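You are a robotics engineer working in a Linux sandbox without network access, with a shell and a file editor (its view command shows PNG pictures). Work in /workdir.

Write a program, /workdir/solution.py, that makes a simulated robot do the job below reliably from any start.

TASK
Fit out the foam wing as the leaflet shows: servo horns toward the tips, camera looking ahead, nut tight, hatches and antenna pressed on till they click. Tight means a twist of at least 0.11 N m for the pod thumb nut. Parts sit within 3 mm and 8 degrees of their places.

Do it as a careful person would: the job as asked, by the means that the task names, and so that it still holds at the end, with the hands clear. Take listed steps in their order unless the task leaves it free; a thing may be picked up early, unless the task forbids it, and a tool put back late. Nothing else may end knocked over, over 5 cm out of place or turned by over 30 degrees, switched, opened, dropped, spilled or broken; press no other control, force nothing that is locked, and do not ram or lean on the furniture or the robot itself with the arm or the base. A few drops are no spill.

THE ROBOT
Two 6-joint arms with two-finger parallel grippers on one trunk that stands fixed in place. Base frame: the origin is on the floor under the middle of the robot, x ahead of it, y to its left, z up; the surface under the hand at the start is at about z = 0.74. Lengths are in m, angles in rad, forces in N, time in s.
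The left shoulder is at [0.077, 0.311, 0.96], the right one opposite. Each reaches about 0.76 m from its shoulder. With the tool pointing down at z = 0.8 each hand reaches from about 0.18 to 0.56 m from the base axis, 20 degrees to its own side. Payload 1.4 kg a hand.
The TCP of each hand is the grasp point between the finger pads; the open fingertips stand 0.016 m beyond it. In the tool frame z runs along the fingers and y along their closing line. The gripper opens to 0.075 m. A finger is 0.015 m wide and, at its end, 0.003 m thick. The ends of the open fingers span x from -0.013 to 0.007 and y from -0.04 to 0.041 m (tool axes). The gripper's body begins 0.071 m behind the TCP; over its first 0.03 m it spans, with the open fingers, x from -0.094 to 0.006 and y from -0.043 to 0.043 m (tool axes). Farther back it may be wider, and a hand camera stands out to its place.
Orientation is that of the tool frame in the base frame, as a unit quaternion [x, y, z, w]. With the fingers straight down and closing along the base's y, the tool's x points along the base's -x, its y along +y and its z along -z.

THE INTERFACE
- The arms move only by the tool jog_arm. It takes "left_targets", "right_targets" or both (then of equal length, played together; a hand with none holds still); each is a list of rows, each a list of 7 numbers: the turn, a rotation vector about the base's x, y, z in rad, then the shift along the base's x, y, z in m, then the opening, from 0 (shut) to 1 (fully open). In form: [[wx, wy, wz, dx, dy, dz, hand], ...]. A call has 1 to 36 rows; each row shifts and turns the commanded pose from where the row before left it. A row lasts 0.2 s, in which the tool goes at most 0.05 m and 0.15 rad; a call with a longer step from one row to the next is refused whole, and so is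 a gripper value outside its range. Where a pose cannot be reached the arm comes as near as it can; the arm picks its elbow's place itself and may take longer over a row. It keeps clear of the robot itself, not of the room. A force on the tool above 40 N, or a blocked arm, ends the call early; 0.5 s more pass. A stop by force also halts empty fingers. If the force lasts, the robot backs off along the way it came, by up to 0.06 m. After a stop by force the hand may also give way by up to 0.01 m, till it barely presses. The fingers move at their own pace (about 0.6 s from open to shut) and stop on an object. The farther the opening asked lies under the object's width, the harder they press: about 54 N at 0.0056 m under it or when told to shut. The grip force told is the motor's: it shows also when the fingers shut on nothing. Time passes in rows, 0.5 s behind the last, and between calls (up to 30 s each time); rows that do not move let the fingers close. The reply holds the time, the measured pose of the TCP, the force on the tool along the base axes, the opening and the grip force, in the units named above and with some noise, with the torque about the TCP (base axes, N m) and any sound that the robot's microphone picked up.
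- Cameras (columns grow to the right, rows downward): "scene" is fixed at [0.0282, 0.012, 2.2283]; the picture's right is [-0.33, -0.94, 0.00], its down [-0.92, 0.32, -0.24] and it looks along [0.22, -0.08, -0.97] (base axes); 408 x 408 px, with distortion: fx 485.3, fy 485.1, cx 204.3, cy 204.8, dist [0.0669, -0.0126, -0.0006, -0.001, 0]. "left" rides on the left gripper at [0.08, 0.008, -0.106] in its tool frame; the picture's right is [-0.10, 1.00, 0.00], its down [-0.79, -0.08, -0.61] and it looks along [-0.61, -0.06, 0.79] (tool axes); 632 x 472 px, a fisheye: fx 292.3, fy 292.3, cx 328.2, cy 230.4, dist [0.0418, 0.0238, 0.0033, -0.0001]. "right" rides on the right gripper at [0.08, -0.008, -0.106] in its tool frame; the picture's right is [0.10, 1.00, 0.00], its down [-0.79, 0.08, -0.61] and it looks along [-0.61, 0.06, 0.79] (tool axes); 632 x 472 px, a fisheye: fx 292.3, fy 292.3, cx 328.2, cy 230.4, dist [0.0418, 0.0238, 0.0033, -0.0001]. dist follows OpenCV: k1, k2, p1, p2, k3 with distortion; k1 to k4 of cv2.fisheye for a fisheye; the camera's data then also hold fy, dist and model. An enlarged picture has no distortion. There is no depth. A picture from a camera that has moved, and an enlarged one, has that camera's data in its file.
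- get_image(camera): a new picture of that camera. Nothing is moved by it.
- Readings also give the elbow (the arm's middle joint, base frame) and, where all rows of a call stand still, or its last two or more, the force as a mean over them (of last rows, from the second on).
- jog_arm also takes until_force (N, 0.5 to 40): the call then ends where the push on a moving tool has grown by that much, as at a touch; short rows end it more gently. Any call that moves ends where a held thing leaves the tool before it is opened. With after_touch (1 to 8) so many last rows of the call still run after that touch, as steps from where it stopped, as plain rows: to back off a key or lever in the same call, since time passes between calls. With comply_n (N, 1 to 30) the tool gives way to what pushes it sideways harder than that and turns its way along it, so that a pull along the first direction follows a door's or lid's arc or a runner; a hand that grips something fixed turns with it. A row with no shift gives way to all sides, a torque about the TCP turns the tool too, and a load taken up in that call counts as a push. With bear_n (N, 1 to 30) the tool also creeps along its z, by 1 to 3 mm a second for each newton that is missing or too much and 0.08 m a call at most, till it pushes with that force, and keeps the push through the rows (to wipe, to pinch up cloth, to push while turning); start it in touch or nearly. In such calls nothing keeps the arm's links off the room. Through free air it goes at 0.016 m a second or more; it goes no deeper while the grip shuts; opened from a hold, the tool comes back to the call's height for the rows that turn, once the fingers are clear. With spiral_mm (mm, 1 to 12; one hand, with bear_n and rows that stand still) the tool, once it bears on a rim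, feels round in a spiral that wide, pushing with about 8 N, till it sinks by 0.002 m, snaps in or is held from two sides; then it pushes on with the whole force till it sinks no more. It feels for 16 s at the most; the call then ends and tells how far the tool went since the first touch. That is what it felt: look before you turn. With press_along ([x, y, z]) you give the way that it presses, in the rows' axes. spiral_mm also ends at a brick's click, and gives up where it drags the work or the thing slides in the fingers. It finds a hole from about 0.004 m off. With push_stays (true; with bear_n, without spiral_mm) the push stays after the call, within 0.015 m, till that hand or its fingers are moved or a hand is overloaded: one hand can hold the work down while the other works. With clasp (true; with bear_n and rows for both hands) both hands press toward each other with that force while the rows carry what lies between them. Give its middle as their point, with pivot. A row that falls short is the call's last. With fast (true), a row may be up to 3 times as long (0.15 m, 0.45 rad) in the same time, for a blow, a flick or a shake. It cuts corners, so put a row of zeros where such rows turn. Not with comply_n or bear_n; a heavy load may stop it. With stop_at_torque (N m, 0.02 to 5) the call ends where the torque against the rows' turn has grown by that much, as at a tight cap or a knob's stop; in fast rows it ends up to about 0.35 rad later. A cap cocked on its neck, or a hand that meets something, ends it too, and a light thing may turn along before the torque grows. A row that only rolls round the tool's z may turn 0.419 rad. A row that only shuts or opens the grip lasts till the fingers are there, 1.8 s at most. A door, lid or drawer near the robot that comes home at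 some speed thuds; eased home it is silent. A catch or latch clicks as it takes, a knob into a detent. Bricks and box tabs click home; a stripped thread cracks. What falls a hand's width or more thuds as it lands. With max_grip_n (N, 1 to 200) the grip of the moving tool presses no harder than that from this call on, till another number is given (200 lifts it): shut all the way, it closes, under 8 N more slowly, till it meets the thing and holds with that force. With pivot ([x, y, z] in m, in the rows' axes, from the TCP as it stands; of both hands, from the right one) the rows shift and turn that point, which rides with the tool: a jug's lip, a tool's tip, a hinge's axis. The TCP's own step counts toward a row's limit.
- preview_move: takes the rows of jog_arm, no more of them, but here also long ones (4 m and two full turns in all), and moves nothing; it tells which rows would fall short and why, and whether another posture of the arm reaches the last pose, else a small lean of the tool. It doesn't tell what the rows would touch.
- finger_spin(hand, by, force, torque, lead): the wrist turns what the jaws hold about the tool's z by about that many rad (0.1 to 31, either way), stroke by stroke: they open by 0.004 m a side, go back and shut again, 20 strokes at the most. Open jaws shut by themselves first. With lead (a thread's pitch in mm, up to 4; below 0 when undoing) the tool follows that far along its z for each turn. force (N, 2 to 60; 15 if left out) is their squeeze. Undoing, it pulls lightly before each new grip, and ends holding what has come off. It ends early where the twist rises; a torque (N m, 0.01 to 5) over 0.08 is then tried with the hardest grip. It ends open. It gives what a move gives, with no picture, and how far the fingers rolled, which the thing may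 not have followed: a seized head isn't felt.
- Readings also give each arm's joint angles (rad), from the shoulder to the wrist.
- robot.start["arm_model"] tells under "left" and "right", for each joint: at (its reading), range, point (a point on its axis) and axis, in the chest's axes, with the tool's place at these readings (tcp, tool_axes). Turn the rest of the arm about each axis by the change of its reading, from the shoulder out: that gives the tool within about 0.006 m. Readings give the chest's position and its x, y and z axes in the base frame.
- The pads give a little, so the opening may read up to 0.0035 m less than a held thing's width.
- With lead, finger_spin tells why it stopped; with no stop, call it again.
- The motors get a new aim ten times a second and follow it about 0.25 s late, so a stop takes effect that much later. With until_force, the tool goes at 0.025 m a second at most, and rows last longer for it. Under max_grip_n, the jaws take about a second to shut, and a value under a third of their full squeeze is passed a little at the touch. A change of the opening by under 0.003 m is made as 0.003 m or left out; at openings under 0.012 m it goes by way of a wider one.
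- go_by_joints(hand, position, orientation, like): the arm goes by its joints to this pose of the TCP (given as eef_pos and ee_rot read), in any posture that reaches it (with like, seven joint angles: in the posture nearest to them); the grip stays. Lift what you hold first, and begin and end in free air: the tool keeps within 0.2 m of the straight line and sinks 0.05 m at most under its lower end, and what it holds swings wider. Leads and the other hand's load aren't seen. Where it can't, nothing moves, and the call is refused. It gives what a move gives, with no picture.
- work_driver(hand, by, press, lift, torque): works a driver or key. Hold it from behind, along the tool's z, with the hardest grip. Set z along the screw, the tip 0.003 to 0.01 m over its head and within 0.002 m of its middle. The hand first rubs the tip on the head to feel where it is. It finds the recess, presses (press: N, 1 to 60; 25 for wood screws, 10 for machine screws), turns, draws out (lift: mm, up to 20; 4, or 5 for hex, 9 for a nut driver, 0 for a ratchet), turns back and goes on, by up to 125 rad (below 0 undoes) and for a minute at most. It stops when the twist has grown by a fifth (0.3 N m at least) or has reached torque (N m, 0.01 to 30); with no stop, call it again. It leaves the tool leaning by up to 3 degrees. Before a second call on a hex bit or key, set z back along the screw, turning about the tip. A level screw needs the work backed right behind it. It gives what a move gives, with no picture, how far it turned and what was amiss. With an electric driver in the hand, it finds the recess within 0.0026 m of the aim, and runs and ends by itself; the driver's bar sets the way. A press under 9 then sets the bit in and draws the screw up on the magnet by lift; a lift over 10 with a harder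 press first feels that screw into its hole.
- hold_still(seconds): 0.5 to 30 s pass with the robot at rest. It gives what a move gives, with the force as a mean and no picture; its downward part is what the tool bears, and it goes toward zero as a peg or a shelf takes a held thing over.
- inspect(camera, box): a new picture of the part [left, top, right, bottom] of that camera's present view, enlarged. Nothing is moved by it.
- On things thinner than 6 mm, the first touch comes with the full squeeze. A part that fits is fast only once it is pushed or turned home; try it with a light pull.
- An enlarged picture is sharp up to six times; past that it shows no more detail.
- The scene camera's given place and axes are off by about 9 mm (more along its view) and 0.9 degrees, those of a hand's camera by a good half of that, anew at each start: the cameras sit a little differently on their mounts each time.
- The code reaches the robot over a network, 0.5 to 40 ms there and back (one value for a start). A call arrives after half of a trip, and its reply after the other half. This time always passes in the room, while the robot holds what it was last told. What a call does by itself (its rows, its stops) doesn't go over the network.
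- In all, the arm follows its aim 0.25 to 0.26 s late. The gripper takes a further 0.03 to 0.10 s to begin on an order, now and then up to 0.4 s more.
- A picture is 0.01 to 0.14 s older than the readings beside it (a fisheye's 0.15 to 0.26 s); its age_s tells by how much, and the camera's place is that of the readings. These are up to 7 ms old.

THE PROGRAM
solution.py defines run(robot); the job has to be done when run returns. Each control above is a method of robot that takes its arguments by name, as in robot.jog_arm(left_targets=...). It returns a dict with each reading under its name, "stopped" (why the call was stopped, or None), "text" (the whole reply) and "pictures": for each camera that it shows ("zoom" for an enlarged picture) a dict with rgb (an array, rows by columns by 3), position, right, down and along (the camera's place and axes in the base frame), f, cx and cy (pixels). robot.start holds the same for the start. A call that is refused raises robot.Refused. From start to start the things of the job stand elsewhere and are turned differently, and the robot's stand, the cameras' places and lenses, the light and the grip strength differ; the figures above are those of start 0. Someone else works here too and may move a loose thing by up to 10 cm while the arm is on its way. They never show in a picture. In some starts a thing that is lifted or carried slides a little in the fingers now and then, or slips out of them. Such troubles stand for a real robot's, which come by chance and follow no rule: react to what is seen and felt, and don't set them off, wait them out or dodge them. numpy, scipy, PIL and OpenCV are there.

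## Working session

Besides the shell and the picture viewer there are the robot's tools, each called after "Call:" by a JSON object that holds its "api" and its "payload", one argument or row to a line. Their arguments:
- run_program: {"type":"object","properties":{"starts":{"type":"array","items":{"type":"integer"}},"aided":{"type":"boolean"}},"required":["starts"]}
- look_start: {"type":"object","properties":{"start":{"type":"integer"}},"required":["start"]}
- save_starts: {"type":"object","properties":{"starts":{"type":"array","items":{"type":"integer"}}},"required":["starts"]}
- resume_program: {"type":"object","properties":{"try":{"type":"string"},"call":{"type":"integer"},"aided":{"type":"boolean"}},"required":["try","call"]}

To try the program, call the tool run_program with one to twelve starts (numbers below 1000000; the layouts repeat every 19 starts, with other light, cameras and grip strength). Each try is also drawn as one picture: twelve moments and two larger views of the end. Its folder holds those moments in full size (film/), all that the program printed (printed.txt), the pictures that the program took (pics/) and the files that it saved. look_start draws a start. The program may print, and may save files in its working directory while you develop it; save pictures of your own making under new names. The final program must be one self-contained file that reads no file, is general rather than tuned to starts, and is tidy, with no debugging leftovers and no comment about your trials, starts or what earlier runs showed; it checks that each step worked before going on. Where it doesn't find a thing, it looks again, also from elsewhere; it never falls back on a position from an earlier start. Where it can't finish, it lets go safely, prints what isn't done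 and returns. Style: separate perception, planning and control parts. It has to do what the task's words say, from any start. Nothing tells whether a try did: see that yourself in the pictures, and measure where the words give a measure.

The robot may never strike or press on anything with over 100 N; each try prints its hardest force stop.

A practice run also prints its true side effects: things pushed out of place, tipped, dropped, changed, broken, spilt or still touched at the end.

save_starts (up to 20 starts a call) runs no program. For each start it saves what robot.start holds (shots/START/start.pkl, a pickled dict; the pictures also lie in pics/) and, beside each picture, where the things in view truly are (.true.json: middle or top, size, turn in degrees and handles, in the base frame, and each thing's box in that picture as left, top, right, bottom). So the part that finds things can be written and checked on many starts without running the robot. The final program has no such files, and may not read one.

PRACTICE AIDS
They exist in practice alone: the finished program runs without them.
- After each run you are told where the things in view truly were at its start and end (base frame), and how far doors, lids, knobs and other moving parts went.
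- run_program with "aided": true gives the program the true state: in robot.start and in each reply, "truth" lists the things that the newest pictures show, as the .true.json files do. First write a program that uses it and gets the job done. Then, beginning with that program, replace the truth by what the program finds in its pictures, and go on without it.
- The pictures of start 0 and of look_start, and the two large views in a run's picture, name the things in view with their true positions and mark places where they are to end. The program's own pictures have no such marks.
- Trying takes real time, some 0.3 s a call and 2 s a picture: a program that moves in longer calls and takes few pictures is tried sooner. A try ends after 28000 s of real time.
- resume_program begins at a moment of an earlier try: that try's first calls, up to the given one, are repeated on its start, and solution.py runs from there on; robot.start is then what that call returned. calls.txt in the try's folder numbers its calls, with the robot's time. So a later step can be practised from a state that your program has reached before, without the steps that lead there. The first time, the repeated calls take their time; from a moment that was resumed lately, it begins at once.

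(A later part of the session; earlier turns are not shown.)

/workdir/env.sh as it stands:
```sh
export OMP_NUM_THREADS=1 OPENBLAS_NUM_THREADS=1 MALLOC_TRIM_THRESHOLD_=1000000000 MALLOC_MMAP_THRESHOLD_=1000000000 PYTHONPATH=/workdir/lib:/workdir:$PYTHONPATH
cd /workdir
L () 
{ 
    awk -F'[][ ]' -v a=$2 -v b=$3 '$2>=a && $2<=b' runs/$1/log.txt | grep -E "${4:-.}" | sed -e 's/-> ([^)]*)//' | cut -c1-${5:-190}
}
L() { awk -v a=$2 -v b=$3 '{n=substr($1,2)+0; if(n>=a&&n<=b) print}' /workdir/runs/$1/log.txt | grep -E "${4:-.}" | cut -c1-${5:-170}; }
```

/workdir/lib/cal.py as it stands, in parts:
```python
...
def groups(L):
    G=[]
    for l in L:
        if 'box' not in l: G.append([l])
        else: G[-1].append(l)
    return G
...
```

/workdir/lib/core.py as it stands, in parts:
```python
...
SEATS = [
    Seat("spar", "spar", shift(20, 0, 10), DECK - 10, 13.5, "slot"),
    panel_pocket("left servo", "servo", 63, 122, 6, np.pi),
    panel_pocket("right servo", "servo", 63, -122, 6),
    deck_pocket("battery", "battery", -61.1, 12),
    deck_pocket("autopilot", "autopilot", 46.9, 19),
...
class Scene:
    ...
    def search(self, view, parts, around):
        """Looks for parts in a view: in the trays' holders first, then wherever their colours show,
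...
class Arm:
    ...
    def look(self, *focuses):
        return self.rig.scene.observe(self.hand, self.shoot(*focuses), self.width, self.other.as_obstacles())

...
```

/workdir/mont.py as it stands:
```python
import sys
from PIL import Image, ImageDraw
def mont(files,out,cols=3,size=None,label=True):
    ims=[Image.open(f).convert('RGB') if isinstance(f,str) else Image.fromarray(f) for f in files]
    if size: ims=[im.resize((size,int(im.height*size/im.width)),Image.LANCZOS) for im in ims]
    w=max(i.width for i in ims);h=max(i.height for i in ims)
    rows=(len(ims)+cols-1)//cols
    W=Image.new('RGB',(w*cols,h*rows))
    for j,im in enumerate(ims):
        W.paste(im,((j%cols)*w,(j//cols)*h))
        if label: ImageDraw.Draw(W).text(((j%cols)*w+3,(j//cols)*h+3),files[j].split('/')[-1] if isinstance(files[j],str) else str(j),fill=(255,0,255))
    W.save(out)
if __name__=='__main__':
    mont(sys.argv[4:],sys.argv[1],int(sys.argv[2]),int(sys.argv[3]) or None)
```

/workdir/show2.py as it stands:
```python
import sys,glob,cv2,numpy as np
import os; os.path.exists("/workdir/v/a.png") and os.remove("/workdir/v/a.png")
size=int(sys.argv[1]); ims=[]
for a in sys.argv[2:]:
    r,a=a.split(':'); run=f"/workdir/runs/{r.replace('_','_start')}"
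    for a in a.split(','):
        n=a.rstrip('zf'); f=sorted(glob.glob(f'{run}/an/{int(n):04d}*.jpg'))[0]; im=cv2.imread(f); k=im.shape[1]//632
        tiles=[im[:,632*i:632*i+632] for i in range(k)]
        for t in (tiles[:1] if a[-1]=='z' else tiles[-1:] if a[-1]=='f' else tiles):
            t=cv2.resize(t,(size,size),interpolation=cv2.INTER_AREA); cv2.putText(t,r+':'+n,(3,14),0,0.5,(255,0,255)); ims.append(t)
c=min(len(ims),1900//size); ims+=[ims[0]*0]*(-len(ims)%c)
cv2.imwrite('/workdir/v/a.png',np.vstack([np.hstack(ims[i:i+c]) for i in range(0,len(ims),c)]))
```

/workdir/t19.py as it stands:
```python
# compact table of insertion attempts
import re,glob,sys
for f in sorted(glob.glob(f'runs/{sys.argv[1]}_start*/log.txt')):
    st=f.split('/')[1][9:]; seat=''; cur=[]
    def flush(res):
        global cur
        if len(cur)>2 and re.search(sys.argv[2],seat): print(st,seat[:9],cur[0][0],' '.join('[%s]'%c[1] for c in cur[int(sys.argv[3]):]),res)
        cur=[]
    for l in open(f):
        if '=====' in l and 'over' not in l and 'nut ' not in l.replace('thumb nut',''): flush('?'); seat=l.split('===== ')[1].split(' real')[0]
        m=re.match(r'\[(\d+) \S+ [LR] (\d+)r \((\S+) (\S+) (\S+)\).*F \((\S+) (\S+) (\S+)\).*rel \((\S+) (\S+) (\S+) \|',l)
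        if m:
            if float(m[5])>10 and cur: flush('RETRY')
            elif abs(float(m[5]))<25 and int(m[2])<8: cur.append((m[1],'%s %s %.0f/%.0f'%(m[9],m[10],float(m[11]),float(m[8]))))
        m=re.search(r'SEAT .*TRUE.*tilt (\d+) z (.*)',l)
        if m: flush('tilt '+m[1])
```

View /workdir/v/a.png

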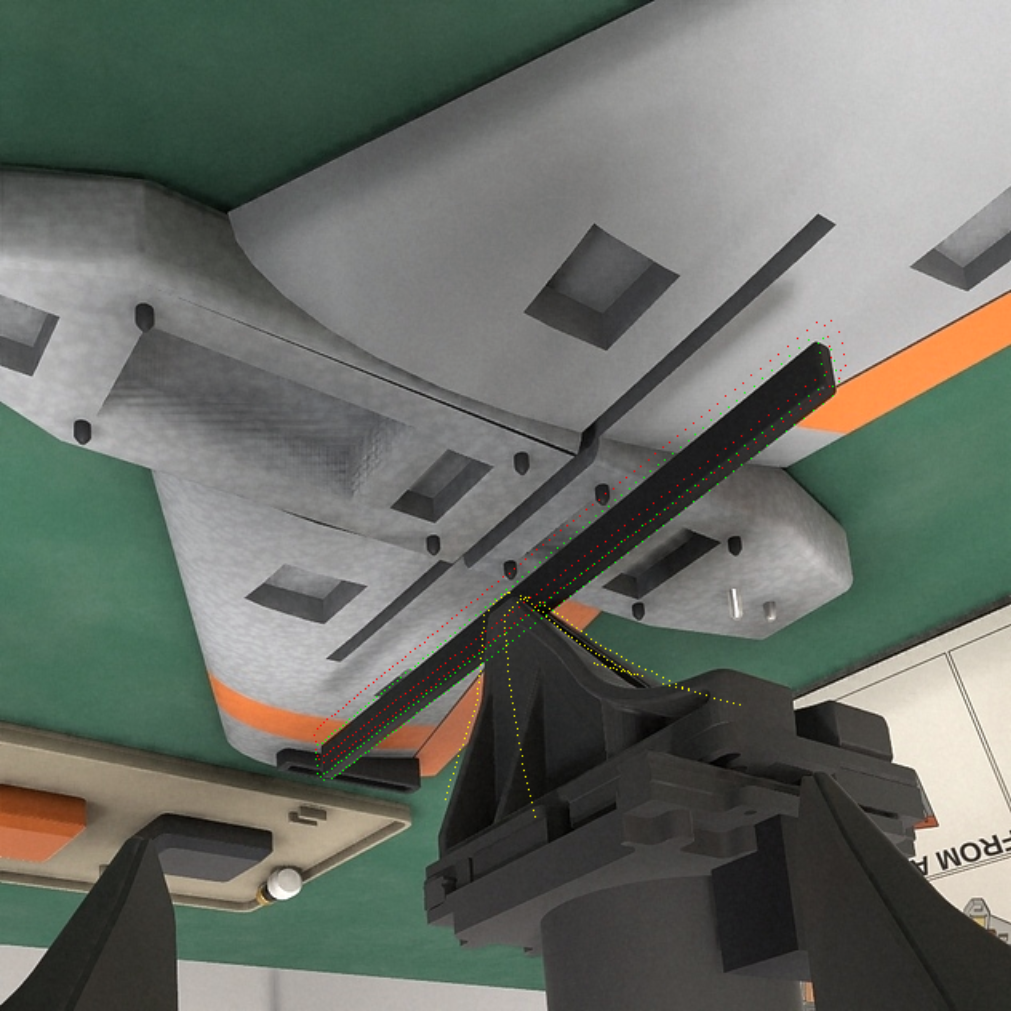

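```bash
cd /workdir; source env.sh; sed -n 1,288p src/i_plan.py | grep -v '^$'
```

```text
# ======================================================================================
# Planning: grasps, ways to bring a part to its seat, routes and viewpoints
# ======================================================================================
RAISES = np.array([0, 4, 9, 16, 26, 40.0])      # heights over a grasp at which the hand must be free
LEAST_ROOM = 1.2
GRAZING = -1.5          # the room left where fingertips may touch what a part lies on
CRUISE_ROOM = 25.0
LEAST_MARGIN = 0.07
TIP_DOWN = DOWNWARD @ shift(0, 0, -TIP)         # an upright tool with its fingertips at the origin
DOWN = (-Z,)            # the directions of a view from above
NUT_OPENING, SOCKET_OPENING = 26, 28
ROLL_STEP = 5 * DEG
CORNER_DEPTH = 4.0      # how much deeper than its middle a part's lowest corner goes into a pocket
@dataclass
class Grasps:
    """Poses of the tool in a part's frame that share their orientation, each with a cost."""
    tools: np.ndarray
    costs: np.ndarray
    width: float
def grasps_toward(kind, grip, closing, approach):
    """Grasps of a pair of faces from one direction, at several places and depths."""
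    rotation = np.array([np.cross(closing, approach), closing, approach]).T
    size = np.array(grip.high, float) - grip.low
    narrow = np.sort(np.delete(size, grip.axis))[0]
    spans = [[low + length / 2] if axis == grip.axis else np.arange(low + 0.25, low + length, 0.5)
             for axis, (low, length) in enumerate(zip(grip.low, size))]
    face = np.stack(np.meshgrid(*spans), -1).reshape(-1, 3) @ rotation
    sections, spare = np.array(FINGER_SECTIONS)[::-1].T, max(np.ptp(face[:, 0]) - 11, 0) / 2
    tools, costs = [], []
    for aside in np.linspace(-spare, spare, 2 * min(math.ceil(spare / 4), 3) + 1) + face[:, 0].mean():
        x = face[:, 0] - aside - 1
        first = face[np.abs(x + 1) < 4, 2].min()
        for bite in (3, 4.5, 6, 8, 11, 15):
            z = face[:, 2] - first - bite + TIP
            held = face[(z < TIP) & (z > -5) & (x < 5) & (x > np.interp(z, sections[0], sections[1]))]
            depth = min(len(held) / 4 / min(narrow, 12), bite)
            if depth > 2.4:
                lever = rotation @ held.mean(0) - kind.centre
                tools.append(pose(rotation @ (aside + 1, face[0, 1], first + bite - TIP), rotation))
                costs.append(0.6 * (5 / depth) ** 2 + 0.5 * np.linalg.norm(lever) / kind.shape.extent + lever[:2] @ lever[:2] / 15 ** 2)
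    free = kind.shape.clearance(carried(np.array(tools), hand_spheres(size[grip.axis] + 1)[:, :3]).reshape(-1, 3))
    free = (free.reshape(len(tools), -1) - hand_spheres(0)[:, 3]).min(1) > 0
    order = [number for number in np.argsort(costs) if free[number]]
    return Grasps(np.array(tools)[order], np.array(costs)[order], size[grip.axis]) if order else None
@functools.lru_cache(maxsize=None)
def grasp_families(name):
    """All grasps of a kind of part, less those that only repeat another one by its symmetry."""
    kind, families = KINDS[name], []
    for grip, sign, angle in itertools.product(kind.grips, (1, -1), np.arange(24) * 15 * DEG):
        closing = sign * np.eye(3)[grip.axis]
        approach = turn(closing, angle)[:3, :3] @ np.roll(closing, 1)
        repeats = any(np.allclose((symmetry @ family.tools[0])[:3, 1:3].T, (closing, approach), atol=0.01)
                      for symmetry in kind.symmetries[1:] for family in families)
        if not repeats and (family := grasps_toward(kind, grip, closing, approach)):
            families.append(family)
    return families
def raised(tools, heights, way=Z):
    """The poses moved along a direction by each of the heights; this adds an axis to the stack."""
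    result = np.repeat(tools[..., None, :, :], len(heights), -3)
    result[..., :3, 3] += np.outer(heights, way)
    return result
def way_out(tool):
    """The steepest direction in which open fingers slide off a part."""
    return unit(Z - tool[2, 1] * tool[:3, 1])
def tipped(kind, frame, tool):
    """The move that tips a part onto an edge, from which it falls back, so that its tool leans less."""
    corners, centre, way = apply(frame, kind.shape.corners), apply(frame, kind.centre), unit(tool[:3, 2] * (1, 1, 0))
    floor = corners[:, 2].min()
    base = ((corners[corners[:, 2] < floor + 1.5] - centre) @ way).max()
    angle = np.clip(math.atan2(base, centre[2] - floor) - 12 * DEG, 0, 30 * DEG)
    move = shift(*centre) @ turn(np.cross(Z, way), angle) @ shift(*-centre)
    return shift(0, 0, floor - apply(move, corners)[:, 2].min()) @ move
@dataclass
class Hold:
    """How a hand takes or leaves a part at one place."""
    hand: str
    frame: np.ndarray       # the part's pose
    symmetry: np.ndarray    # the turn of the part that the grasp refers to
    grasp: np.ndarray
    width: float
    opening: float
    offset: np.ndarray      # takes the part from its pose to where it is let go
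    least_room: float
    @property
    def tool(self):
        return self.offset @ self.frame @ self.symmetry @ self.grasp
    @property
    def short(self):
        """How far over its seat the part is let go."""
        return self.offset[2, 3]
@dataclass
class Carry:
    """One way of a part: to a seat, or else to a stop on the table."""
    cost: float = np.inf
    take: Hold = None
    leave: Hold = None
    seat: Seat = None
class Site:
    """Rates the grasps with which a hand can take or leave a part in a given pose."""
    def __init__(self, planner, hand, kind, families, frame, obstacles, taking, seat=None, least_room=LEAST_ROOM):
        self.planner, self.calibration, self.hand, self.kind, self.families = planner, planner.calibration, hand, kind, families
        self.frame, self.obstacles, self.taking, self.seat, self.least_room = frame, obstacles, taking, seat, least_room
        self.symmetries, self.rated = kind.symmetries if kind else [np.eye(4)], {}
        frames = frame @ np.array(self.symmetries)
        self.bounds = self.reach_cost(frames[:, None] @ np.array([family.tools[0] for family in families]), 0.1)
        self.bound = self.bounds.min(0)
    def reach_cost(self, tools, leniency=0.0):
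        margin = self.calibration.margin(self.hand, raised(tools, RAISES[[0, -1]])).min(-1) + leniency
        tilt, skew_grip = np.arccos(np.clip(-tools[..., 2, 2], -1, 1)), np.abs(tools[..., 2, 1])
        cost = 0.8 * (tilt / (45 * DEG)) ** 2 + 40 * np.maximum(0.3 - margin, 0) ** 2 + 2 * skew_grip
        fits = (margin > (LEAST_MARGIN if self.taking or self.least_room > 0 else -0.03)) & (skew_grip < 0.6) & (tilt < 80 * DEG)
        if self.seat:
            lean = -np.sign(tools[..., 2, 0]) * tilt / DEG
            fits &= (lean > self.seat.leans[0]) & (lean < self.seat.leans[1])
        return np.where(fits, cost, np.inf)
    def options(self, width, tool):
        """The (opening, offset of letting go, cost) to choose from."""
        if self.taking:
            return [(max(width + 2 * slack, 12), np.eye(4), 0) for slack in (4.5, 2.8)]
        if self.seat:
            heights = np.linspace(0, self.seat.caught, 1 + math.ceil(self.seat.caught / 1.8))
            offsets = [(shift(0, 0, height), 0.5 * share + share ** 4) for height, share in zip(heights, heights / self.seat.caught)]
        elif self.kind.topples and self.frame[2, 2] > 0.9:
            offsets = [(np.eye(4), 0)]
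        else:
            offsets = [(np.eye(4), 0), (shift(0, 0, 5), 1.7)]
            offsets += [(shift(0, 0, 2) @ tipped(self.kind, self.frame, tool), 1.5)] if tool[2, 2] > -0.8 else []
        return [(max(width + 4, 12), *entry) for entry in offsets]
    def rate(self, number):
        """For each grasp of a family its cost here and the hold that has this cost."""
        if number not in self.rated:
            family = self.families[number]
            costs, holds = np.full(len(family.tools), np.inf), [None] * len(family.tools)
            for index in np.argsort(self.bounds[:, number])[:8]:
                if self.bounds[index, number] + 0.3 >= costs.min():
                    break
                symmetry = self.symmetries[index]
                for opening, offset, extra in self.options(family.width, self.frame @ symmetry @ family.tools[0]):
                    tools = offset @ self.frame @ symmetry @ family.tools
                    cost = self.reach_cost(tools) + extra + self.planner.misgivings(self.hand, tools)
                    cost[cost < costs] += self.room_cost(tools[cost < costs], opening, family.width)
                    for better in np.flatnonzero(cost < costs):
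                        costs[better] = cost[better]
                        holds[better] = Hold(self.hand, self.frame, symmetry, family.tools[better], family.width, opening, offset,
                                             self.least_room)
            self.rated[number] = costs, holds
        return self.rated[number]
    def room_cost(self, tools, opening, width):
        if not len(tools):
            return 0
        kinematics = self.calibration.kinematics[self.hand]
        room = self.obstacles.room_for_arm(kinematics, tools, opening, 4)
        if (free := room > self.least_room).any():
            sweep = raised(tools[free], RAISES[1:], way_out(tools[0]))
            room[free] = np.minimum(room[free], self.obstacles.room_for_arm(kinematics, sweep, opening, 4).min(-1))
        room = np.minimum(room, (opening - width) / 2) if self.taking else room
        return np.where(room > self.least_room, (4 - room) ** 2 / 7, np.inf)
    def least(self, number):
        return (self.rate(number)[0] + self.families[number].costs).min()
    def least_with(self, extras, limit):
        """The least cost here, if it is under a limit, with an extra cost for each family."""
        best = np.inf
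        for number in np.argsort(self.bound + extras):
            if self.bound[number] + extras[number] < min(best, limit):
                best = min(best, self.least(number) + extras[number])
        return best
def best_carry(source, target, limit=np.inf):
    """The cheapest carry from one site to another that costs less than `limit`."""
    best = Carry(limit)
    bounds = source.bound + target.bound + [family.costs[0] for family in source.families]
    for number in np.argsort(bounds):
        if bounds[number] >= best.cost:
            break
        if source.least(number) + target.bound[number] < best.cost:
            (take_costs, takes), (leave_costs, leaves) = source.rate(number), target.rate(number)
            costs = take_costs + leave_costs + source.families[number].costs
            if costs.min() < best.cost:
                best = Carry(costs.min(), takes[costs.argmin()], leaves[costs.argmin()], target.seat)
    return best if best.take else Carry()
def cheapest(carries):
    return min(carries, key=lambda carry: carry.cost, default=Carry())
def leaned(foot, wing, step):
    """The move that turns about a point and shifts by a step given in the wing's axes."""
    frame = pose(foot, wing[:3, :3])
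    return frame @ from_step(step) @ inv(frame)
def slot_axes(seat):
    """The directions along and across a slot."""
    return np.eye(2) if seat.kind == "fin" else np.eye(2)[::-1]
def way_in(seat, corner):
    """The lean of a part, and the offsets from its seat, with which it comes to the seat's mouth.  It
    dips into a pocket with one corner, and into a slot with one end."""
    body = KINDS[seat.kind].shape.solids[0]
    if seat.fit == "pocket":
        dip = np.minimum((CORNER_DEPTH / 2 - corner * np.array(seat.rise) / 2) / (body.high[:2] - 1), 15 * DEG)
        aside, heights = -2 * corner, (9, 4, 1.7 - 0.65 * body.radius)
    elif seat.fit == "slot":
        along = slot_axes(seat)[0]
        dip, aside, heights = along * (7 if seat.kind == "fin" else 3) * DEG, -4 * corner * along, (12, 6)
    else:
        dip, aside, heights = np.zeros(2), np.zeros(2), (9, 4, 1.5)
    return np.r_[-corner[1] * dip[1], corner[0] * dip[0], 0], [np.r_[aside, seat.rim + height] for height in heights]
class Planner:
    """Chooses hands, grasps, stops and routes for the scene as it is known."""
    DETOUR = 2.5        # what setting a part down on the way costs
    def __init__(self, scene):
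        self.scene, self.calibration = scene, scene.calibration
        self.shunned = []       # the holds that have not worked
    def misgivings(self, hand, tools):
        """What some poses cost for being at the place of one that has not worked, and the more if they are like it."""
        costs = np.zeros(len(tools))
        for hold in self.shunned:
            near = np.linalg.norm(tools[:, :3, 3] - hold.tool[:3, 3], axis=1) < 30
            alike = np.einsum("nij,ij->n", tools[:, :3, :3], hold.tool[:3, :3]) > 1 + 2 * math.cos(20 * DEG)
            costs += (hold.hand == hand) * near * (0.8 + 1.5 * alike)
        return costs
    def obstacles(self, *left_out):
        return Obstacles(self.scene.furniture() + self.scene.lying(*left_out))
    def sites(self, part, frame, obstacles, taking, seat=None, least_room=LEAST_ROOM):
        return [Site(self, hand, part.kind, grasp_families(part.name), frame, obstacles, taking, seat, least_room) for hand in HANDS]
    def plan(self, part, seat):
        """The first carry of the cheapest way to bring a lying part to its seat."""
        obstacles = self.obstacles(part)
        sources = self.sites(part, self.scene.where(part), obstacles, True)
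        targets = self.sites(part, self.scene.wing @ seat.frame, obstacles, False, seat)
        best = cheapest(map(best_carry, sources, targets))
        if best.cost > 2 * self.DETOUR:
            best = cheapest([best, self.by_way_of_stop(part, seat, sources, targets, best.cost - self.DETOUR)])
        if not best.take:
            sources = self.sites(part, self.scene.where(part), obstacles, True, least_room=GRAZING)
            best = self.by_way_of_stop(part, seat, sources, targets, np.inf)
        return best
    def still_fits(self, part, hold):
        """A planned hold, moved to where the part has now been seen; None if the fingers have no room there."""
        frame = self.scene.where(part)
        frame = frame @ nearest_symmetry(part.kind, frame, hold.frame)
        moved = replace(hold, frame=frame)
        sweep = raised(moved.tool, RAISES, way_out(moved.tool))
        room = self.obstacles(part).room_for_arm(self.calibration.kinematics[hold.hand], sweep, hold.opening, 4).min()
        distance, angle = gap(frame, hold.frame)
        reached = self.calibration.margin(hold.hand, moved.tool) > LEAST_MARGIN / 2
        return moved if distance < 15 and angle < 12 * DEG and reached and room > hold.least_room - 0.8 else None
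```

```bash
cd /workdir; source env.sh; python3 t19.py 032 'video' 0 | cut -c1-200 | head -50
```

```text
0 video tra 126 [-0.8 -2.3 23/0] [-0.9 -2.3 16/-1] [-3.7 -2.0 10/1] [1.3 0.6 10/0] [2.2 0.5 7/2] [2.3 0.3 7/1] [2.5 0.0 7/0] [3.2 -0.1 6/1] tilt 0
1 video tra 202 [-0.6 -3.2 27/1] [-2.6 -0.4 13/0] [-1.5 -2.0 11/1] [1.0 -0.3 10/0] [1.1 1.6 9/-0] [2.0 2.4 7/1] [2.1 2.2 7/-0] [2.2 2.4 6/1] tilt 0
10 video tra 118 [0.0 -0.8 19/0] [-1.9 -0.3 15/0] [-2.3 -0.9 12/-0] [-0.4 -0.4 12/1] [1.6 0.3 12/1] [2.0 0.3 12/2] [3.6 0.3 8/0] [3.6 0.2 8/2] [3.7 0.5 7/3] [4.2 0.0 6/3] RETRY
10 video tra 133 [-0.9 1.3 35/-1] [5.3 2.0 26/1] [1.8 1.5 15/1] [1.7 1.0 11/1] [-0.3 -0.5 11/0] [-0.6 -1.1 11/1] [-1.2 -3.4 11/6] [-0.6 -3.5 10/5] RETRY
11 video tra 193 [-4.0 -1.8 21/-0] [-3.2 -1.5 14/2] [-1.8 -0.9 11/-0] [1.6 0.3 10/2] [1.9 0.2 11/0] [2.1 0.7 10/0] [3.5 1.7 7/-0] [3.6 1.9 6/1] [3.5 1.7 6/2] [3.7 1.7 6/3] tilt 0
13 video tra 190 [-2.7 -3.1 20/-0] [-3.0 -2.1 17/0] [-1.8 -2.4 11/0] [0.2 0.3 11/2] [1.4 1.8 11/0] [3.2 2.2 7/1] [4.5 2.6 8/2] [3.2 1.6 6/2] [4.0 1.7 7/1] [4.0 1.5 6/3] RETRY
13 video tra 205 [0.2 -0.7 35/0] [0.1 0.8 32/0] [-1.1 -3.2 25/0] [-2.0 -2.2 14/-0] [-1.7 -2.5 14/0] [-0.6 -0.4 11/2] [0.3 0.2 11/1] [1.1 1.3 10/0] [4.3 2.8 7/1] [4.4 2.6 7/1] [4.4 2.6 7/1] [4.8 3.0 6/
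2 video tra 251 [-0.8 -1.6 21/0] [-2.9 -1.3 12/-0] [-1.9 -2.5 12/1] [0.5 -0.3 12/1] [2.0 1.1 11/1] [3.1 1.1 9/-0] [4.5 1.6 9/1] [3.6 0.6 8/2] [4.1 0.0 8/2] [3.9 -1.3 7/2] RETRY
2 video tra 266 [4.5 -0.8 38/0] [-1.1 0.6 28/-1] [-2.1 -3.1 26/0] [-2.1 -1.8 13/1] [-1.3 -2.0 13/0] [1.4 -0.2 11/-0] [1.4 -0.1 11/0] [2.1 0.6 11/1] [3.0 1.2 9/1] [2.7 0.7 8/2] [3.5 1.3 7/1] [3.4 0.9 7
2 video tra 288 [3.1 4.0 31/-0] [1.1 -0.3 32/0] [-1.3 -3.4 27/-1] [-1.9 -2.9 14/0] [-1.0 -2.4 11/0] [1.4 -0.6 11/1] [1.3 -0.3 11/0] [1.2 2.2 12/-1] [2.3 1.5 9/1] [2.7 1.7 7/2] [3.8 1.8 8/1] [3.5 0.2 7
2 video tra 313 [3.6 2.1 32/-0] [0.9 -0.5 33/0] [2.4 -0.5 18/-1] [2.6 -2.0 19/0] [3.0 -3.9 13/1] [0.9 -0.6 10/0] [0.4 2.9 10/-0] [-3.3 3.2 10/-1] [-10.0 3.8 10/-1] [-9.0 2.9 10/1] [-7.8 0.8 9/1] [-7.9
2 video tra 334 [-0.4 -5.2 36/-0] [-0.6 -1.0 33/-0] [3.5 -0.9 20/-1] [1.7 -3.4 20/0] [2.6 -1.9 12/0] [0.7 -0.2 10/0] [-1.3 2.1 10/-1] [-4.4 3.9 9/-0] [-3.8 3.3 9/-1] [-3.2 2.3 8/3] [-3.5 1.1 8/1] RETR
3 video tra 112 [1.1 -3.9 24/-0] [-0.6 -2.8 17/0] [-1.3 -2.5 12/0] [0.4 -1.8 12/2] [0.8 1.2 11/3] [1.3 0.7 10/1] [1.0 0.8 9/4] [0.2 0.4 9/4] RETRY
3 video tra 125 [2.7 1.4 32/-0] [-2.9 -3.6 27/0] [-2.2 -3.0 13/0] [-1.0 -2.7 13/-1] [0.8 -1.3 12/2] [0.9 -0.7 12/-0] [2.0 1.5 12/4] [1.9 1.4 10/2] [2.3 1.4 10/4] [1.9 1.1 10/5] RETRY
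3 video tra 142 [4.4 4.9 32/-0] [2.7 0.3 35/-0] [-2.0 -5.3 24/0] [-1.5 -0.2 12/1] [-1.9 -2.0 12/-0] [1.2 -0.4 12/1] [1.5 -0.2 13/3] [1.4 0.6 12/1] [1.4 -0.4 8/5] [2.7 0.6 8/3] RETRY
3 video tra 165 [2.0 -0.5 37/-1] [1.0 0.2 32/-0] [2.3 -0.3 19/-0] [1.9 -3.5 20/-0] [3.8 -3.8 14/1] [0.7 -2.5 10/3] [-1.9 1.5 10/1] [-5.9 4.1 9/0] [-5.9 3.8 9/0] [-5.7 3.7 8/3] [-5.1 3.3 7/2] RETRY
3 video tra 185 [1.1 -1.4 35/-0] [4.4 -1.6 19/-0] [3.5 -2.1 18/0] [1.7 -3.4 15/0] [0.9 -2.3 12/0] [-0.2 -0.3 12/-1] [-1.5 1.9 12/1] [-2.3 4.3 8/2] [-3.0 2.7 8/3] [-2.1 3.3 7/0] [-1.8 3.4 6/4] RETRY
3 video tra 205 [0.6 1.7 34/-1] [3.0 -1.0 36/-0] [-2.3 -2.3 20/-1] [-2.3 -2.2 16/-0] [-2.2 -2.1 11/0] [-0.6 -0.3 11/1] [1.4 0.5 11/0] [1.3 1.2 10/1] [4.6 1.6 9/0] [4.5 1.6 8/1] [5.0 1.5 7/2] [5.2 1.2 
3 video tra 264 [-1.5 1.1 34/-1] [5.3 2.1 26/-0] [2.4 0.5 16/0] [1.2 1.5 11/2] [-0.9 -0.6 11/-0] [-0.0 -1.4 9/2] [-0.4 -1.7 8/4] [0.1 -1.8 8/1] RETRY
3 video tra 281 [-0.5 -3.2 37/0] [1.4 -1.3 37/0] [-1.4 -2.1 20/-0] [-1.2 -0.7 15/-1] [-1.6 -2.0 13/0] [0.4 -0.6 11/2] [0.6 -0.1 11/1] [1.4 0.6 11/2] [2.7 0.8 8/1] [2.5 0.1 7/3] [2.9 0.2 7/2] [3.3 0.5 
3 video tra 306 [1.4 3.6 33/0] [2.4 1.0 34/-1] [0.9 -2.7 19/-1] [2.0 -2.7 18/-0] [3.3 -3.7 13/1] [1.6 -2.2 12/0] [-2.0 0.9 11/0] [-4.5 2.4 8/0] [-4.2 2.1 8/-0] [-3.9 2.2 8/3] [-4.0 1.7 6/2] RETRY
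3 video tra 326 [-0.6 0.8 35/-0] [1.7 -0.5 33/1] [2.0 -1.3 18/-0] [1.8 -1.9 17/-0] [2.6 -3.1 16/-0] [0.7 -1.0 11/-0] [-0.1 0.3 11/0] [-2.8 2.1 11/-0] [-5.3 3.3 7/-0] [-5.2 3.4 7/0] [-5.2 3.4 7/2] tilt
4 video tra 224 [-1.5 0.1 20/0] [-1.9 -0.8 13/0] [-1.8 -2.8 12/-0] [0.1 -0.6 11/0] [1.5 0.6 11/0] [4.0 1.5 8/-0] [3.4 1.1 7/1] [3.9 1.2 7/1] [3.7 1.0 6/4] tilt 0
5 video tra 100 [-2.1 -0.6 19/-0] [-0.5 0.2 15/1] [-2.3 -0.4 10/-0] [0.2 0.1 10/0] [1.2 1.0 12/-0] [2.7 1.0 6/1] [2.8 1.2 6/2] tilt 0
6 video tra 192 [-2.8 1.3 19/0] [-2.6 -1.9 14/-1] [-1.6 -1.9 11/-0] [0.2 -1.0 10/1] [1.8 2.0 9/-1] [3.6 4.1 8/-0] [3.5 4.0 7/2] [3.4 3.6 7/1] [4.1 3.6 6/3] tilt 0
8 video tra 190 [-2.8 -3.0 19/-0] [-1.6 -2.0 16/1] [-2.0 -1.2 11/0] [1.6 0.8 11/0] [2.3 1.8 6/-1] [2.4 1.7 5/-1] [2.9 1.5 5/2] [3.0 1.1 5/2] tilt 0
9 video tra 93 [-2.5 -2.3 22/-0] [-1.0 -2.3 16/-1] [-2.5 -1.3 10/0] [1.3 0.7 11/0] [0.6 1.5 5/0] tilt 0
```

```bash
cd /workdir; source env.sh; L 032_start2 249 268 . 200 | cut -c1-175; grep -n "video transmitter" src/c_catalogue.py | cut -c1-260; grep -n "class Seat" -A30 src/c_catalogue.py | head -48
```

```text
[250 568s] look L wing (-1.4 0.9 -6.8 | 1.0 0.2 -0.3) load 0.81 (-0.9 -0.2 -0.4 | -0.1 -0.1 0.2) rel (-0.3 -1.1 28.6 | 1.0 -0.3 -0.7) TRUE (-13.3 -72.7 52.0) yaw -1 tilt 1 z [
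[251 571s] L 4r (0.7 0.9 -10.2) -> (371.0 -241.9 790.3) F (-0.4 0.8 0.2) w26.7  rel (-0.8 -1.6 21.0 | -4.5 7.4 -0.2)  
[253 571s] look L wing (-0.2 -0.2 -0.1 | -0.0 -0.1 -0.0) load 0.82 (-0.2 -0.0 0.4 | 0.0 0.7 -0.1) rel (-1.0 -1.9 20.7 | -3.9 7.4 -0.3) TRUE (-12.3 -71.8 44.0) yaw 0 tilt 8 z [
[254 574s] L 3r (-1.0 0.1 -6.7) -> (369.1 -241.4 781.7) F (-1.7 2.8 -0.2) w26.7  rel (-2.9 -1.3 12.2 | -4.2 7.5 -0.3)  
[255 576s] L 3r (1.0 -0.7 -1.1) -> (370.1 -242.5 781.8) F (-0.5 1.3 0.6) w26.7  rel (-1.9 -2.5 12.4 | -4.4 7.4 -0.3)  
[256 577s] L 4r (3.9 4.5 -1.7) -> (372.6 -240.2 781.6) F (-0.1 -1.0 0.6) w26.7  rel (0.5 -0.3 12.2 | -4.7 7.6 -0.4)  
[257 578s] L 4r (1.4 2.3 -1.6) -> (374.1 -238.7 780.3) F (-0.9 -0.3 0.6) w26.7  rel (2.0 1.1 10.9 | -4.8 7.7 -0.5)  
[258 580s] L 4r (-1.8 -1.0 -3.1) -> (373.0 -239.9 778.7) F (-0.5 0.3 -0.2) w26.7  rel (3.1 1.1 8.6 | -1.0 0.3 -0.5)  
[259 581s] L 2r (-0.0 -0.3 -3.7) -> (374.5 -239.6 778.8) F (0.7 -1.4 0.8) w26.7  rel (4.5 1.6 8.6 | -0.0 0.5 -0.4)  
[260 582s] L 2r (-1.4 -0.6 -3.8) -> (373.6 -240.6 778.2) F (-0.1 0.7 1.7) w26.7  rel (3.6 0.6 8.0 | -0.1 0.3 -0.4)  
[261 582s] L 2r (-0.5 0.4 -3.2) -> (374.1 -241.1 777.8) F (-0.6 0.8 1.7) w26.7  rel (4.1 0.0 7.6 | -0.3 0.1 -0.4)  
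[262 584s] L 2r (-1.0 -1.0 -2.0) -> (373.8 -242.4 777.3) F (0.3 1.2 2.0) w26.7  rel (3.9 -1.3 7.2 | -0.6 -0.0 -0.4)  
[264 584s] look L NO WING (-0.0 -0.1 1.6 | -0.2 0.0 -0.0) load 0.73 (0.3 0.0 -0.1 | -0.0 -0.2 0.0) rel (3.8 -1.3 8.7 | -1.1 -0.0 -0.4) TRUE (-10.3 -72.8 31.0) yaw 0 tilt 1 z [
[265 587s] L 2r (-0.0 0.0 24.1) -> (370.9 -237.8 781.5) F (0.4 0.6 -0.5) w26.7  rel (0.9 3.9 11.2 | 0.5 0.9 -0.4)  
[266 588s] L 2r (2.8 -4.7 21.4) -> (374.2 -242.1 808.3) F (-1.5 2.9 0.5) w26.7  rel (4.5 -0.8 38.1 | -0.6 -0.6 -0.2)  
[268 588s] look L wing (-0.8 -5.2 -1.6 | 0.3 0.1 0.6) load 0.82 (-0.3 -0.0 0.2 | -0.0 0.3 -0.1) rel (3.7 -6.1 36.5 | -0.1 -0.5 0.5) TRUE (-7.3 -76.8 61.0) yaw 0 tilt 1 z [50, 
345:    panel_pocket("video transmitter", "transmitter", -11, -72, 13),
308:class Seat:
309-    """A part's place in the wing.  Coming down, the part first touches at the height `rim` over its
310-    place; it may be let go anywhere below the height `caught`.  `rise` tells how much higher a
311-    pocket's rim is on its +x and its +y side than opposite.  `leans` limits, in degrees, how far the
312-    tool may lean toward its camera's side."""
313-    name: str
314-    kind: str
315-    frame: np.ndarray
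316-    rim: float
317-    caught: float
318-    fit: str
319-    rise: tuple = (0, 0)
320-    leans: tuple = (-90, 90)
321-
322-    @property
323-    def clicks(self):
324-        return self.fit in ("clips", "post")
325-
326-
327-def deck_pocket(name, kind, x, floor):
328-    return Seat(name, kind, shift(x, 0, floor), DECK - floor, min(DECK - floor - 0.5, 9), "pocket")
329-
330-
331-def panel_pocket(name, kind, x, y, floor, angle=0.0):
332-    half = KINDS[kind].shape.high[:2]
333-    rims = np.array([[wing_top(*(x, y) + side * half * way) for side in (1, -1)] for way in np.eye(2)]) - floor
334-    return Seat(name, kind, shift(x, y, floor) @ turn(Z, angle), rims.mean(), rims.min() - 0.5, "pocket", rims[:, 0] - rims[:, 1])
335-
336-
337-SEATS = [
338-    Seat("spar", "spar", shift(20, 0, 10), DECK - 10, 13.5, "slot"),
```

```bash
cd /workdir; source env.sh; grep -h "NO WING" runs/032_start*/log.txt | grep "rel (" | wc -l;  grep -h "look" runs/032_start*/log.txt | grep "rel (" | wc -l; for s in 2 3 10 13; do grep "look" runs/032_start$s/log.txt | grep -E "rel \([-0-9. ]+ [0-9]\.[0-9] \|" | sed -E 's/^\[([0-9]+) [0-9]+s\] look (.) (wing|NO WING) \([^)]*\) load ([0-9.]+) \([^)]*\) /\1 \2 \3 \4 /' | cut -c1-120 | sed "s/^/$s: /"; done; python3 show2.py 632 032_2:264 032_3:122 2>&1 | tail -1
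```

```text
3
309
2: 233 R wing 0.88 rel (-0.3 0.7 4.0 | -0.8 0.2 -0.4) TRUE (75.0 -0.3 30.0) yaw 0 tilt 1 z [22, 37]
2: 264 L NO WING 0.73 rel (3.8 -1.3 8.7 | -1.1 -0.0 -0.4) TRUE (-10.3 -72.8 31.0) yaw 0 tilt 1 z [20, 43]
2: 286 L NO WING 0.72 rel (3.5 0.7 8.1 | -0.6 -0.1 0.1) TRUE (-10.3 -71.8 31.0) yaw 0 tilt 1 z [20, 43]
2: 311 L NO WING 0.74 rel (3.5 0.0 8.0 | -0.8 -0.1 -0.0) TRUE (-10.0 -72.0 31.0) yaw 0 tilt 2 z [20, 42]
2: 352 L wing 0.78 rel (0.9 -2.2 9.3 | -0.6 -0.5 1.3) TRUE (-10.9 -73.1 32.0) yaw 2 tilt 1 z [21, 44]
2: 426 L wing 0.57 rel (1.3 -1.8 6.1 | -0.6 0.5 0.6) TRUE (-9.4 73.3 27.0) yaw -90 tilt 1 z [18, 36]
2: 502 R wing 0.62 rel (-3.4 0.3 3.1 | 0.8 0.5 -0.0) not in truth
2: 525 R wing 0.62 rel (-1.6 -0.7 3.0 | 0.3 -0.0 0.1) not in truth
2: 547 R wing 0.62 rel (-1.3 0.5 1.8 | -0.0 1.0 0.2) not in truth
3: 95 L wing 0.86 rel (0.1 -0.6 7.2 | -1.5 0.2 -0.1) TRUE (76.0 1.3 31.0) yaw 1 tilt 1 z [23, 39]
3: 163 L wing 0.72 rel (0.0 -0.3 9.9 | -0.0 0.2 -0.3) TRUE (-10.8 -71.2 31.0) yaw 89 tilt 0 z [20, 42]
3: 183 L wing 0.71 rel (0.3 -1.4 9.9 | 0.4 0.6 1.0) TRUE (-10.9 -73.1 31.0) yaw 92 tilt 1 z [20, 43]
3: 262 L wing 0.72 rel (-0.4 -1.7 9.4 | -0.7 0.1 -0.6) TRUE (-10.7 -72.4 30.0) yaw 89 tilt 0 z [19, 41]
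3: 279 L wing 0.74 rel (-0.7 -2.0 9.2 | -0.0 -0.5 -0.1) TRUE (-10.5 -72.7 31.0) yaw 90 tilt 1 z [20, 43]
3: 304 L wing 0.71 rel (-0.1 -0.9 9.3 | -1.2 0.6 -0.6) TRUE (-11.6 -71.8 30.0) yaw 89 tilt 1 z [19, 42]
3: 324 L wing 0.74 rel (-0.3 -1.6 9.1 | -0.0 -0.0 0.7) TRUE (-9.9 -71.7 30.0) yaw 91 tilt 1 z [19, 42]
3: 344 L wing 0.74 rel (-0.4 -1.2 9.0 | -0.1 -0.2 1.2) TRUE (-10.5 -71.1 32.0) yaw 92 tilt 1 z [20, 43]
3: 372 L wing 0.75 rel (0.4 -1.3 4.8 | -0.9 0.2 0.6) TRUE (-10.2 72.0 26.0) yaw -180 tilt 1 z [18, 35]
10: 99 L wing 0.86 rel (1.2 0.3 3.8 | -0.0 -0.0 -0.7) TRUE (76.0 0.7 30.0) yaw -1 tilt 1 z [22, 38]
10: 131 L wing 0.73 rel (-0.9 0.2 9.5 | -0.1 0.2 -1.4) TRUE (-10.5 -72.6 32.0) yaw -1 tilt 1 z [20, 43]
10: 228 L wing 0.72 rel (-1.0 0.3 5.4 | -0.2 0.4 1.0) TRUE (-10.3 72.8 27.0) yaw -89 tilt 1 z [19, 36]
10: 300 R wing 0.63 rel (-3.2 -1.0 3.2 | -0.4 0.8 -0.4) not in truth
10: 322 R wing 0.61 rel (-1.1 -0.4 3.5 | -0.0 0.6 0.3) not in truth
10: 344 R wing 0.63 rel (-2.3 -0.8 3.1 | 0.0 -0.2 -0.1) not in truth
13: 203 L wing 0.73 rel (-1.4 0.5 8.3 | -0.4 -0.2 -1.3) TRUE (-10.5 -72.5 30.0) yaw 179 tilt 1 z [19, 42]
13: 224 L wing 0.74 rel (-1.0 1.0 7.9 | 0.1 -0.0 -1.0) TRUE (-10.5 -71.5 31.0) yaw 179 tilt 0 z [20, 42]
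IndexError: list index out of range
```

```bash
cd /workdir; source env.sh; cat > t21.py <<'E'
from cal import *
import glob,re
S={s.name:s for s in SEATS}
for s in SEATS: print(s.name[:9],round(s.rim,1),round(s.caught,1),end='; ')
print()
for d in sorted(glob.glob('runs/03[012]_start*')):
    seat=None; prev=None
    for l in open(d+'/log.txt'):
        m=re.search(r'===== (.*) real',l)
        if m and m.group(1) in S: seat=S[m.group(1)]
        m=re.search(r'^\[(\d+).* F \(\S+ \S+ (\S+)\).* rel \((\S+) (\S+) (\S+) \|',l)
        if m: prev=[float(x) for x in m.groups()]
        m=re.search(r'^\[(\d+).*look.* rel \((\S+) (\S+) (\S+) \|.*TRUE \((\S+) (\S+) (\S+)\) yaw \S+ tilt (\S+) z \[(\S+), ',l)
        if m and seat and seat.fit=='pocket' and prev and prev[4]<seat.rim+1 and float(m.group(1))-prev[0]<3:
            v=[float(x) for x in m.groups()]; tz=v[8]-seat.frame[2,3]
            print(d[5:],int(v[0]),seat.name[:8],'kin %.1f F%.0f'%(prev[4]-seat.rim,prev[1]),'seen %.1f'%(v[3]-seat.rim),'true low %.0f xy %.1f %.1f tilt %d'%(tz-seat.rim,v[4]-seat.frame[0,3]-2,v[5]-seat.frame[1,3],v[7]))
E
python3 t21.py | awk 'NR==1{print;next}{printf "%s%s", $0, (NR%2?"\n":"  ||  ")}' | sed 's/_start/_/g' | cut -c1-420
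```

```text
spar 17.0 13.5; left serv 9.4 6.9; right ser 9.4 6.9; battery 15.0 9; autopilot 8.0 7.5; radio rec 8.0 7.5; motor dri 8.0 7.5; video tra 10.1 8.8; satellite 10.2 9.0; motor pod 10 3; thumb nut 6.5 4; tail hatc 5 3.5; nose hatc 5 3.5; antenna 8 5; camera 8.0 7.5; right fin 18.5 13.5; left fin 18.5 13.5; 
031_11 122 right se kin -3.6 F1 seen -2.8 true low -3 xy -2.2 0.8 tilt 1  ||  031_11 170 autopilo kin -7.5 F-0 seen -7.3 true low -7 xy -0.8 1.4 tilt 0
031_11 218 motor dr kin -4.1 F-1 seen -3.2 true low -2 xy -1.0 0.4 tilt 1  ||  031_11 247 video tr kin -3.2 F2 seen -2.3 true low -3 xy -1.5 0.4 tilt 0
031_13 62 left ser kin -4.0 F2 seen -3.2 true low -4 xy -2.4 1.3 tilt 1  ||  031_13 110 right se kin -6.5 F1 seen -6.2 true low -6 xy -1.5 0.0 tilt 0
031_13 178 autopilo kin -4.5 F1 seen -3.8 true low -4 xy -0.9 0.4 tilt 1  ||  031_13 204 radio re kin -7.4 F-0 seen -4.3 true low -8 xy -1.0 0.6 tilt 1
031_13 224 radio re kin -5.7 F1 seen -5.5 true low -8 xy -3.0 -0.5 tilt 1  ||  031_13 251 motor dr kin -4.4 F2 seen -1.2 true low -2 xy -2.7 -5.2 tilt 0
031_13 269 motor dr kin -2.5 F4 seen -0.5 true low -1 xy -1.9 -2.2 tilt 0  ||  031_13 290 motor dr kin -3.4 F2 seen -1.2 true low -2 xy -3.6 -7.3 tilt 1
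031_13 312 motor dr kin -2.8 F2 seen -0.9 true low -1 xy -3.7 -6.3 tilt 1  ||  031_13 333 motor dr kin -2.0 F0 seen -0.3 true low -1 xy -2.8 -4.2 tilt 1
031_13 393 video tr kin -2.7 F3 seen -1.1 true low -3 xy -1.1 -2.7 tilt 1  ||  031_13 471 video tr kin -3.9 F1 seen -2.1 true low -3 xy -2.2 -0.8 tilt 0
031_13 584 satellit kin -2.2 F5 seen -0.8 true low -1 xy -1.5 -0.4 tilt 1  ||  031_13 916 camera kin -7.1 F3 seen -7.5 true low -7 xy -6.0 0.2 tilt 1
031_6 81 left ser kin -4.1 F1 seen -2.9 true low -4 xy -1.8 1.0 tilt 0  ||  031_6 113 right se kin -2.0 F2 seen -2.3 true low -3 xy -0.2 -0.3 tilt 0
031_6 163 autopilo kin -7.6 F1 seen -7.3 true low -8 xy -0.8 0.6 tilt 1  ||  031_6 211 motor dr kin -4.9 F0 seen -5.0 true low -5 xy -1.9 1.2 tilt 1
031_6 240 video tr kin -2.9 F1 seen -2.6 true low -3 xy -0.8 0.5 tilt 1  ||  031_6 265 satellit kin -4.7 F1 seen -5.1 true low -5 xy -2.3 -0.2 tilt 1
031_6 682 camera kin -6.4 F4 seen -7.3 true low -8 xy -5.8 1.0 tilt 0  ||  031_7 70 left ser kin -4.5 F2 seen -4.1 true low -4 xy -0.9 -0.1 tilt 1
031_7 99 right se kin -5.2 F0 seen -4.6 true low -4 xy -1.1 -0.1 tilt 1  ||  031_7 161 autopilo kin -5.5 F1 seen -5.1 true low -5 xy -1.9 1.2 tilt 0
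031_7 186 radio re kin -6.2 F0 seen -2.8 true low -7 xy -2.0 0.2 tilt 1  ||  031_7 232 motor dr kin -6.1 F1 seen -6.6 true low -6 xy -2.1 0.7 tilt 0
031_7 258 video tr kin -3.7 F0 seen -2.7 true low -4 xy -1.3 0.2 tilt 1  ||  031_7 299 satellit kin -4.0 F6 seen -1.8 true low -2 xy 0.2 -0.8 tilt 1
031_7 333 satellit kin -4.0 F2 seen -1.2 true low -3 xy -4.8 -0.7 tilt 6  ||  031_7 351 satellit kin -5.2 F3 seen -3.1 true low -4 xy -2.8 -0.7 tilt 6
031_7 641 camera kin -7.9 F1 seen -7.3 true low -8 xy -5.8 -0.7 tilt 1  ||  032_0 107 motor dr kin -4.8 F0 seen -3.7 true low -5 xy -1.0 0.4 tilt 1
032_0 137 video tr kin -4.0 F1 seen -3.3 true low -4 xy -1.5 -0.6 tilt 1  ||  032_1 213 video tr kin -4.0 F1 seen -3.4 true low -4 xy -2.3 0.2 tilt 1
032_10 99 motor dr kin -4.6 F2 seen -4.2 true low -5 xy -1.1 0.7 tilt 1  ||  032_10 131 video tr kin -3.8 F3 seen -0.6 true low -3 xy -1.5 -0.6 tilt 1
032_10 228 satellit kin -5.6 F1 seen -4.8 true low -4 xy -1.3 0.8 tilt 1  ||  032_11 206 video tr kin -4.0 F3 seen -2.9 true low -4 xy -1.3 0.2 tilt 1
032_11 256 satellit kin -5.1 F2 seen -5.6 true low -4 xy -2.0 0.0 tilt 1  ||  032_13 203 video tr kin -3.7 F3 seen -1.8 true low -4 xy -1.5 -0.5 tilt 1
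032_13 224 video tr kin -3.8 F1 seen -2.2 true low -3 xy -1.5 0.5 tilt 0  ||  032_2 233 motor dr kin -4.9 F2 seen -4.0 true low -5 xy -2.1 -0.3 tilt 1
032_2 264 video tr kin -2.9 F2 seen -1.4 true low -3 xy -1.3 -0.8 tilt 1  ||  032_2 286 video tr kin -3.5 F2 seen -2.0 true low -3 xy -1.3 0.2 tilt 1
032_2 311 video tr kin -3.4 F2 seen -2.1 true low -3 xy -1.0 0.0 tilt 2  ||  032_2 332 video tr kin -1.5 F2 seen 0.8 true low -1 xy -4.0 -3.9 tilt 1
032_2 352 video tr kin -1.9 F1 seen -0.8 true low -2 xy -1.9 -1.1 tilt 1  ||  032_2 426 satellit kin -4.5 F2 seen -4.1 true low -5 xy -0.4 1.3 tilt 1
032_3 95 motor dr kin -3.0 F4 seen -0.8 true low -4 xy -1.1 1.3 tilt 1  ||  032_3 123 video tr kin -1.0 F4 seen -0.1 true low -1 xy -0.7 -0.2 tilt 0
032_3 163 video tr kin -2.6 F3 seen -0.2 true low -3 xy -1.8 0.8 tilt 0  ||  032_3 183 video tr kin -3.2 F2 seen -0.2 true low -3 xy -1.9 -1.1 tilt 1
032_3 203 video tr kin -4.1 F4 seen 0.0 true low -3 xy -1.7 -0.4 tilt 0  ||  032_3 262 video tr kin -3.6 F3 seen -0.7 true low -4 xy -1.7 -0.4 tilt 0
032_3 279 video tr kin -2.3 F1 seen -0.9 true low -3 xy -1.5 -0.7 tilt 1  ||  032_3 304 video tr kin -3.7 F4 seen -0.8 true low -4 xy -2.6 0.2 tilt 1
032_3 324 video tr kin -3.8 F2 seen -1.0 true low -4 xy -0.9 0.3 tilt 1  ||  032_3 344 video tr kin -3.3 F2 seen -1.1 true low -3 xy -1.5 0.9 tilt 1
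032_3 372 satellit kin -5.4 F2 seen -5.4 true low -5 xy -1.2 0.0 tilt 1  ||  032_4 236 video tr kin -3.7 F4 seen -1.7 true low -4 xy -2.5 0.4 tilt 0
032_4 264 satellit kin -2.5 F4 seen -0.8 true low -2 xy 4.6 1.3 tilt 1  ||  032_4 284 satellit kin -5.4 F2 seen -5.5 true low -6 xy -1.5 -0.5 tilt 1
032_5 83 motor dr kin -4.7 F0 seen -4.0 true low -4 xy -2.1 -0.3 tilt 1  ||  032_5 110 video tr kin -4.1 F2 seen -2.8 true low -3 xy -1.2 1.2 tilt 0
032_5 140 satellit kin -3.7 F4 seen -1.8 true low -2 xy 3.2 -0.9 tilt 1  ||  032_6 204 video tr kin -3.9 F3 seen -3.2 true low -4 xy -0.5 0.4 tilt 0
032_6 252 satellit kin -5.2 F1 seen -5.7 true low -6 xy -1.5 0.5 tilt 1  ||  032_8 201 video tr kin -5.5 F2 seen -4.7 true low -7 xy -0.7 -1.2 tilt 3
032_9 76 motor dr kin -4.9 F2 seen -3.3 true low -5 xy -2.1 -0.5 tilt 1  ||  032_9 139 satellit kin -4.6 F4 seen -1.9 true low -2 xy 2.6 2.3 tilt 0
032_9 157 satellit kin -5.6 F-1 seen -5.4 true low -4 xy -2.3 -0.2 tilt 0  ||  
```

```bash
cd /workdir; source env.sh; L 032_start10 157 178 "look|locate|plan|NOTE|search" 210 | sed -E 's/real.*//' ; python3 show2.py 632 032_10:168z,172z,176z 032_2:367z
```

```text
[157 212s] NOTE the transmitter cannot be put in as it is held
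[160 217s] look L wing (1.0 -3.0 2.1 | -0.4 0.0 -0.1) load 0.74 (1.2 -0.0 1.3 | -0.0 1.2 0.1)  
[165 224s] plan 4.0s video transmitter video transmitter 2.3 right tilt 15 head -0 open 37 short 0.0 > right tilt 15 head -88 open 32 short 7.1 tip (0.0 0.9 5.6) w 28.0
[169 234s] look R wing (2.8 0.5 -3.8 | -0.2 -0.2 0.1)
[169 234s] locate 1.0s transmitter True 0.70 (7.0 -0.0 -12.4 | -0.0 -0.0 -0.0) up 1.00 oriented True
[169 234s] plan 19.7s video transmitter table inf
[169 234s] NOTE there is no way to take the transmitter
[173 273s] look L wing (-0.2 -1.8 1.0 | -0.6 -0.3 0.1)
[173 273s] search 1s trans:0.76
[173 273s] plan 6.3s video transmitter video transmitter 2.6 right tilt 15 head 0 open 34 short 0.0 > right tilt 15 head -88 open 32 short 7.1 tip (0.0 0.9 5.6) w 28.0
[177 286s] look R wing (-0.2 0.0 -0.0 | -0.0 -0.0 0.0)
[177 286s] locate 2.2s transmitter True 0.69 (3.1 -0.2 -10.2 | -0.0 -0.0 -0.3) up 1.00 oriented True
[177 286s] plan 13.7s video transmitter table inf
[177 286s] NOTE there is no way to take the transmitterTraceback (most recent call last):
  File "/workdir/show2.py", line 7, in <module>
    n=a.rstrip('zf'); f=sorted(glob.glob(f'{run}/an/{int(n):04d}*.jpg'))[0]; im=cv2.imread(f); k=im.shape[1]//632
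                        ~~~~~~~~~~~~~~~~~~~~~~~~~~~~~~~~~~~~~~~~~~~~~~~~^^^
IndexError: list index out of range
```

View /workdir/v/a.png

```text
The path /workdir/v/a.png does not exist. Please provide a valid path.
```

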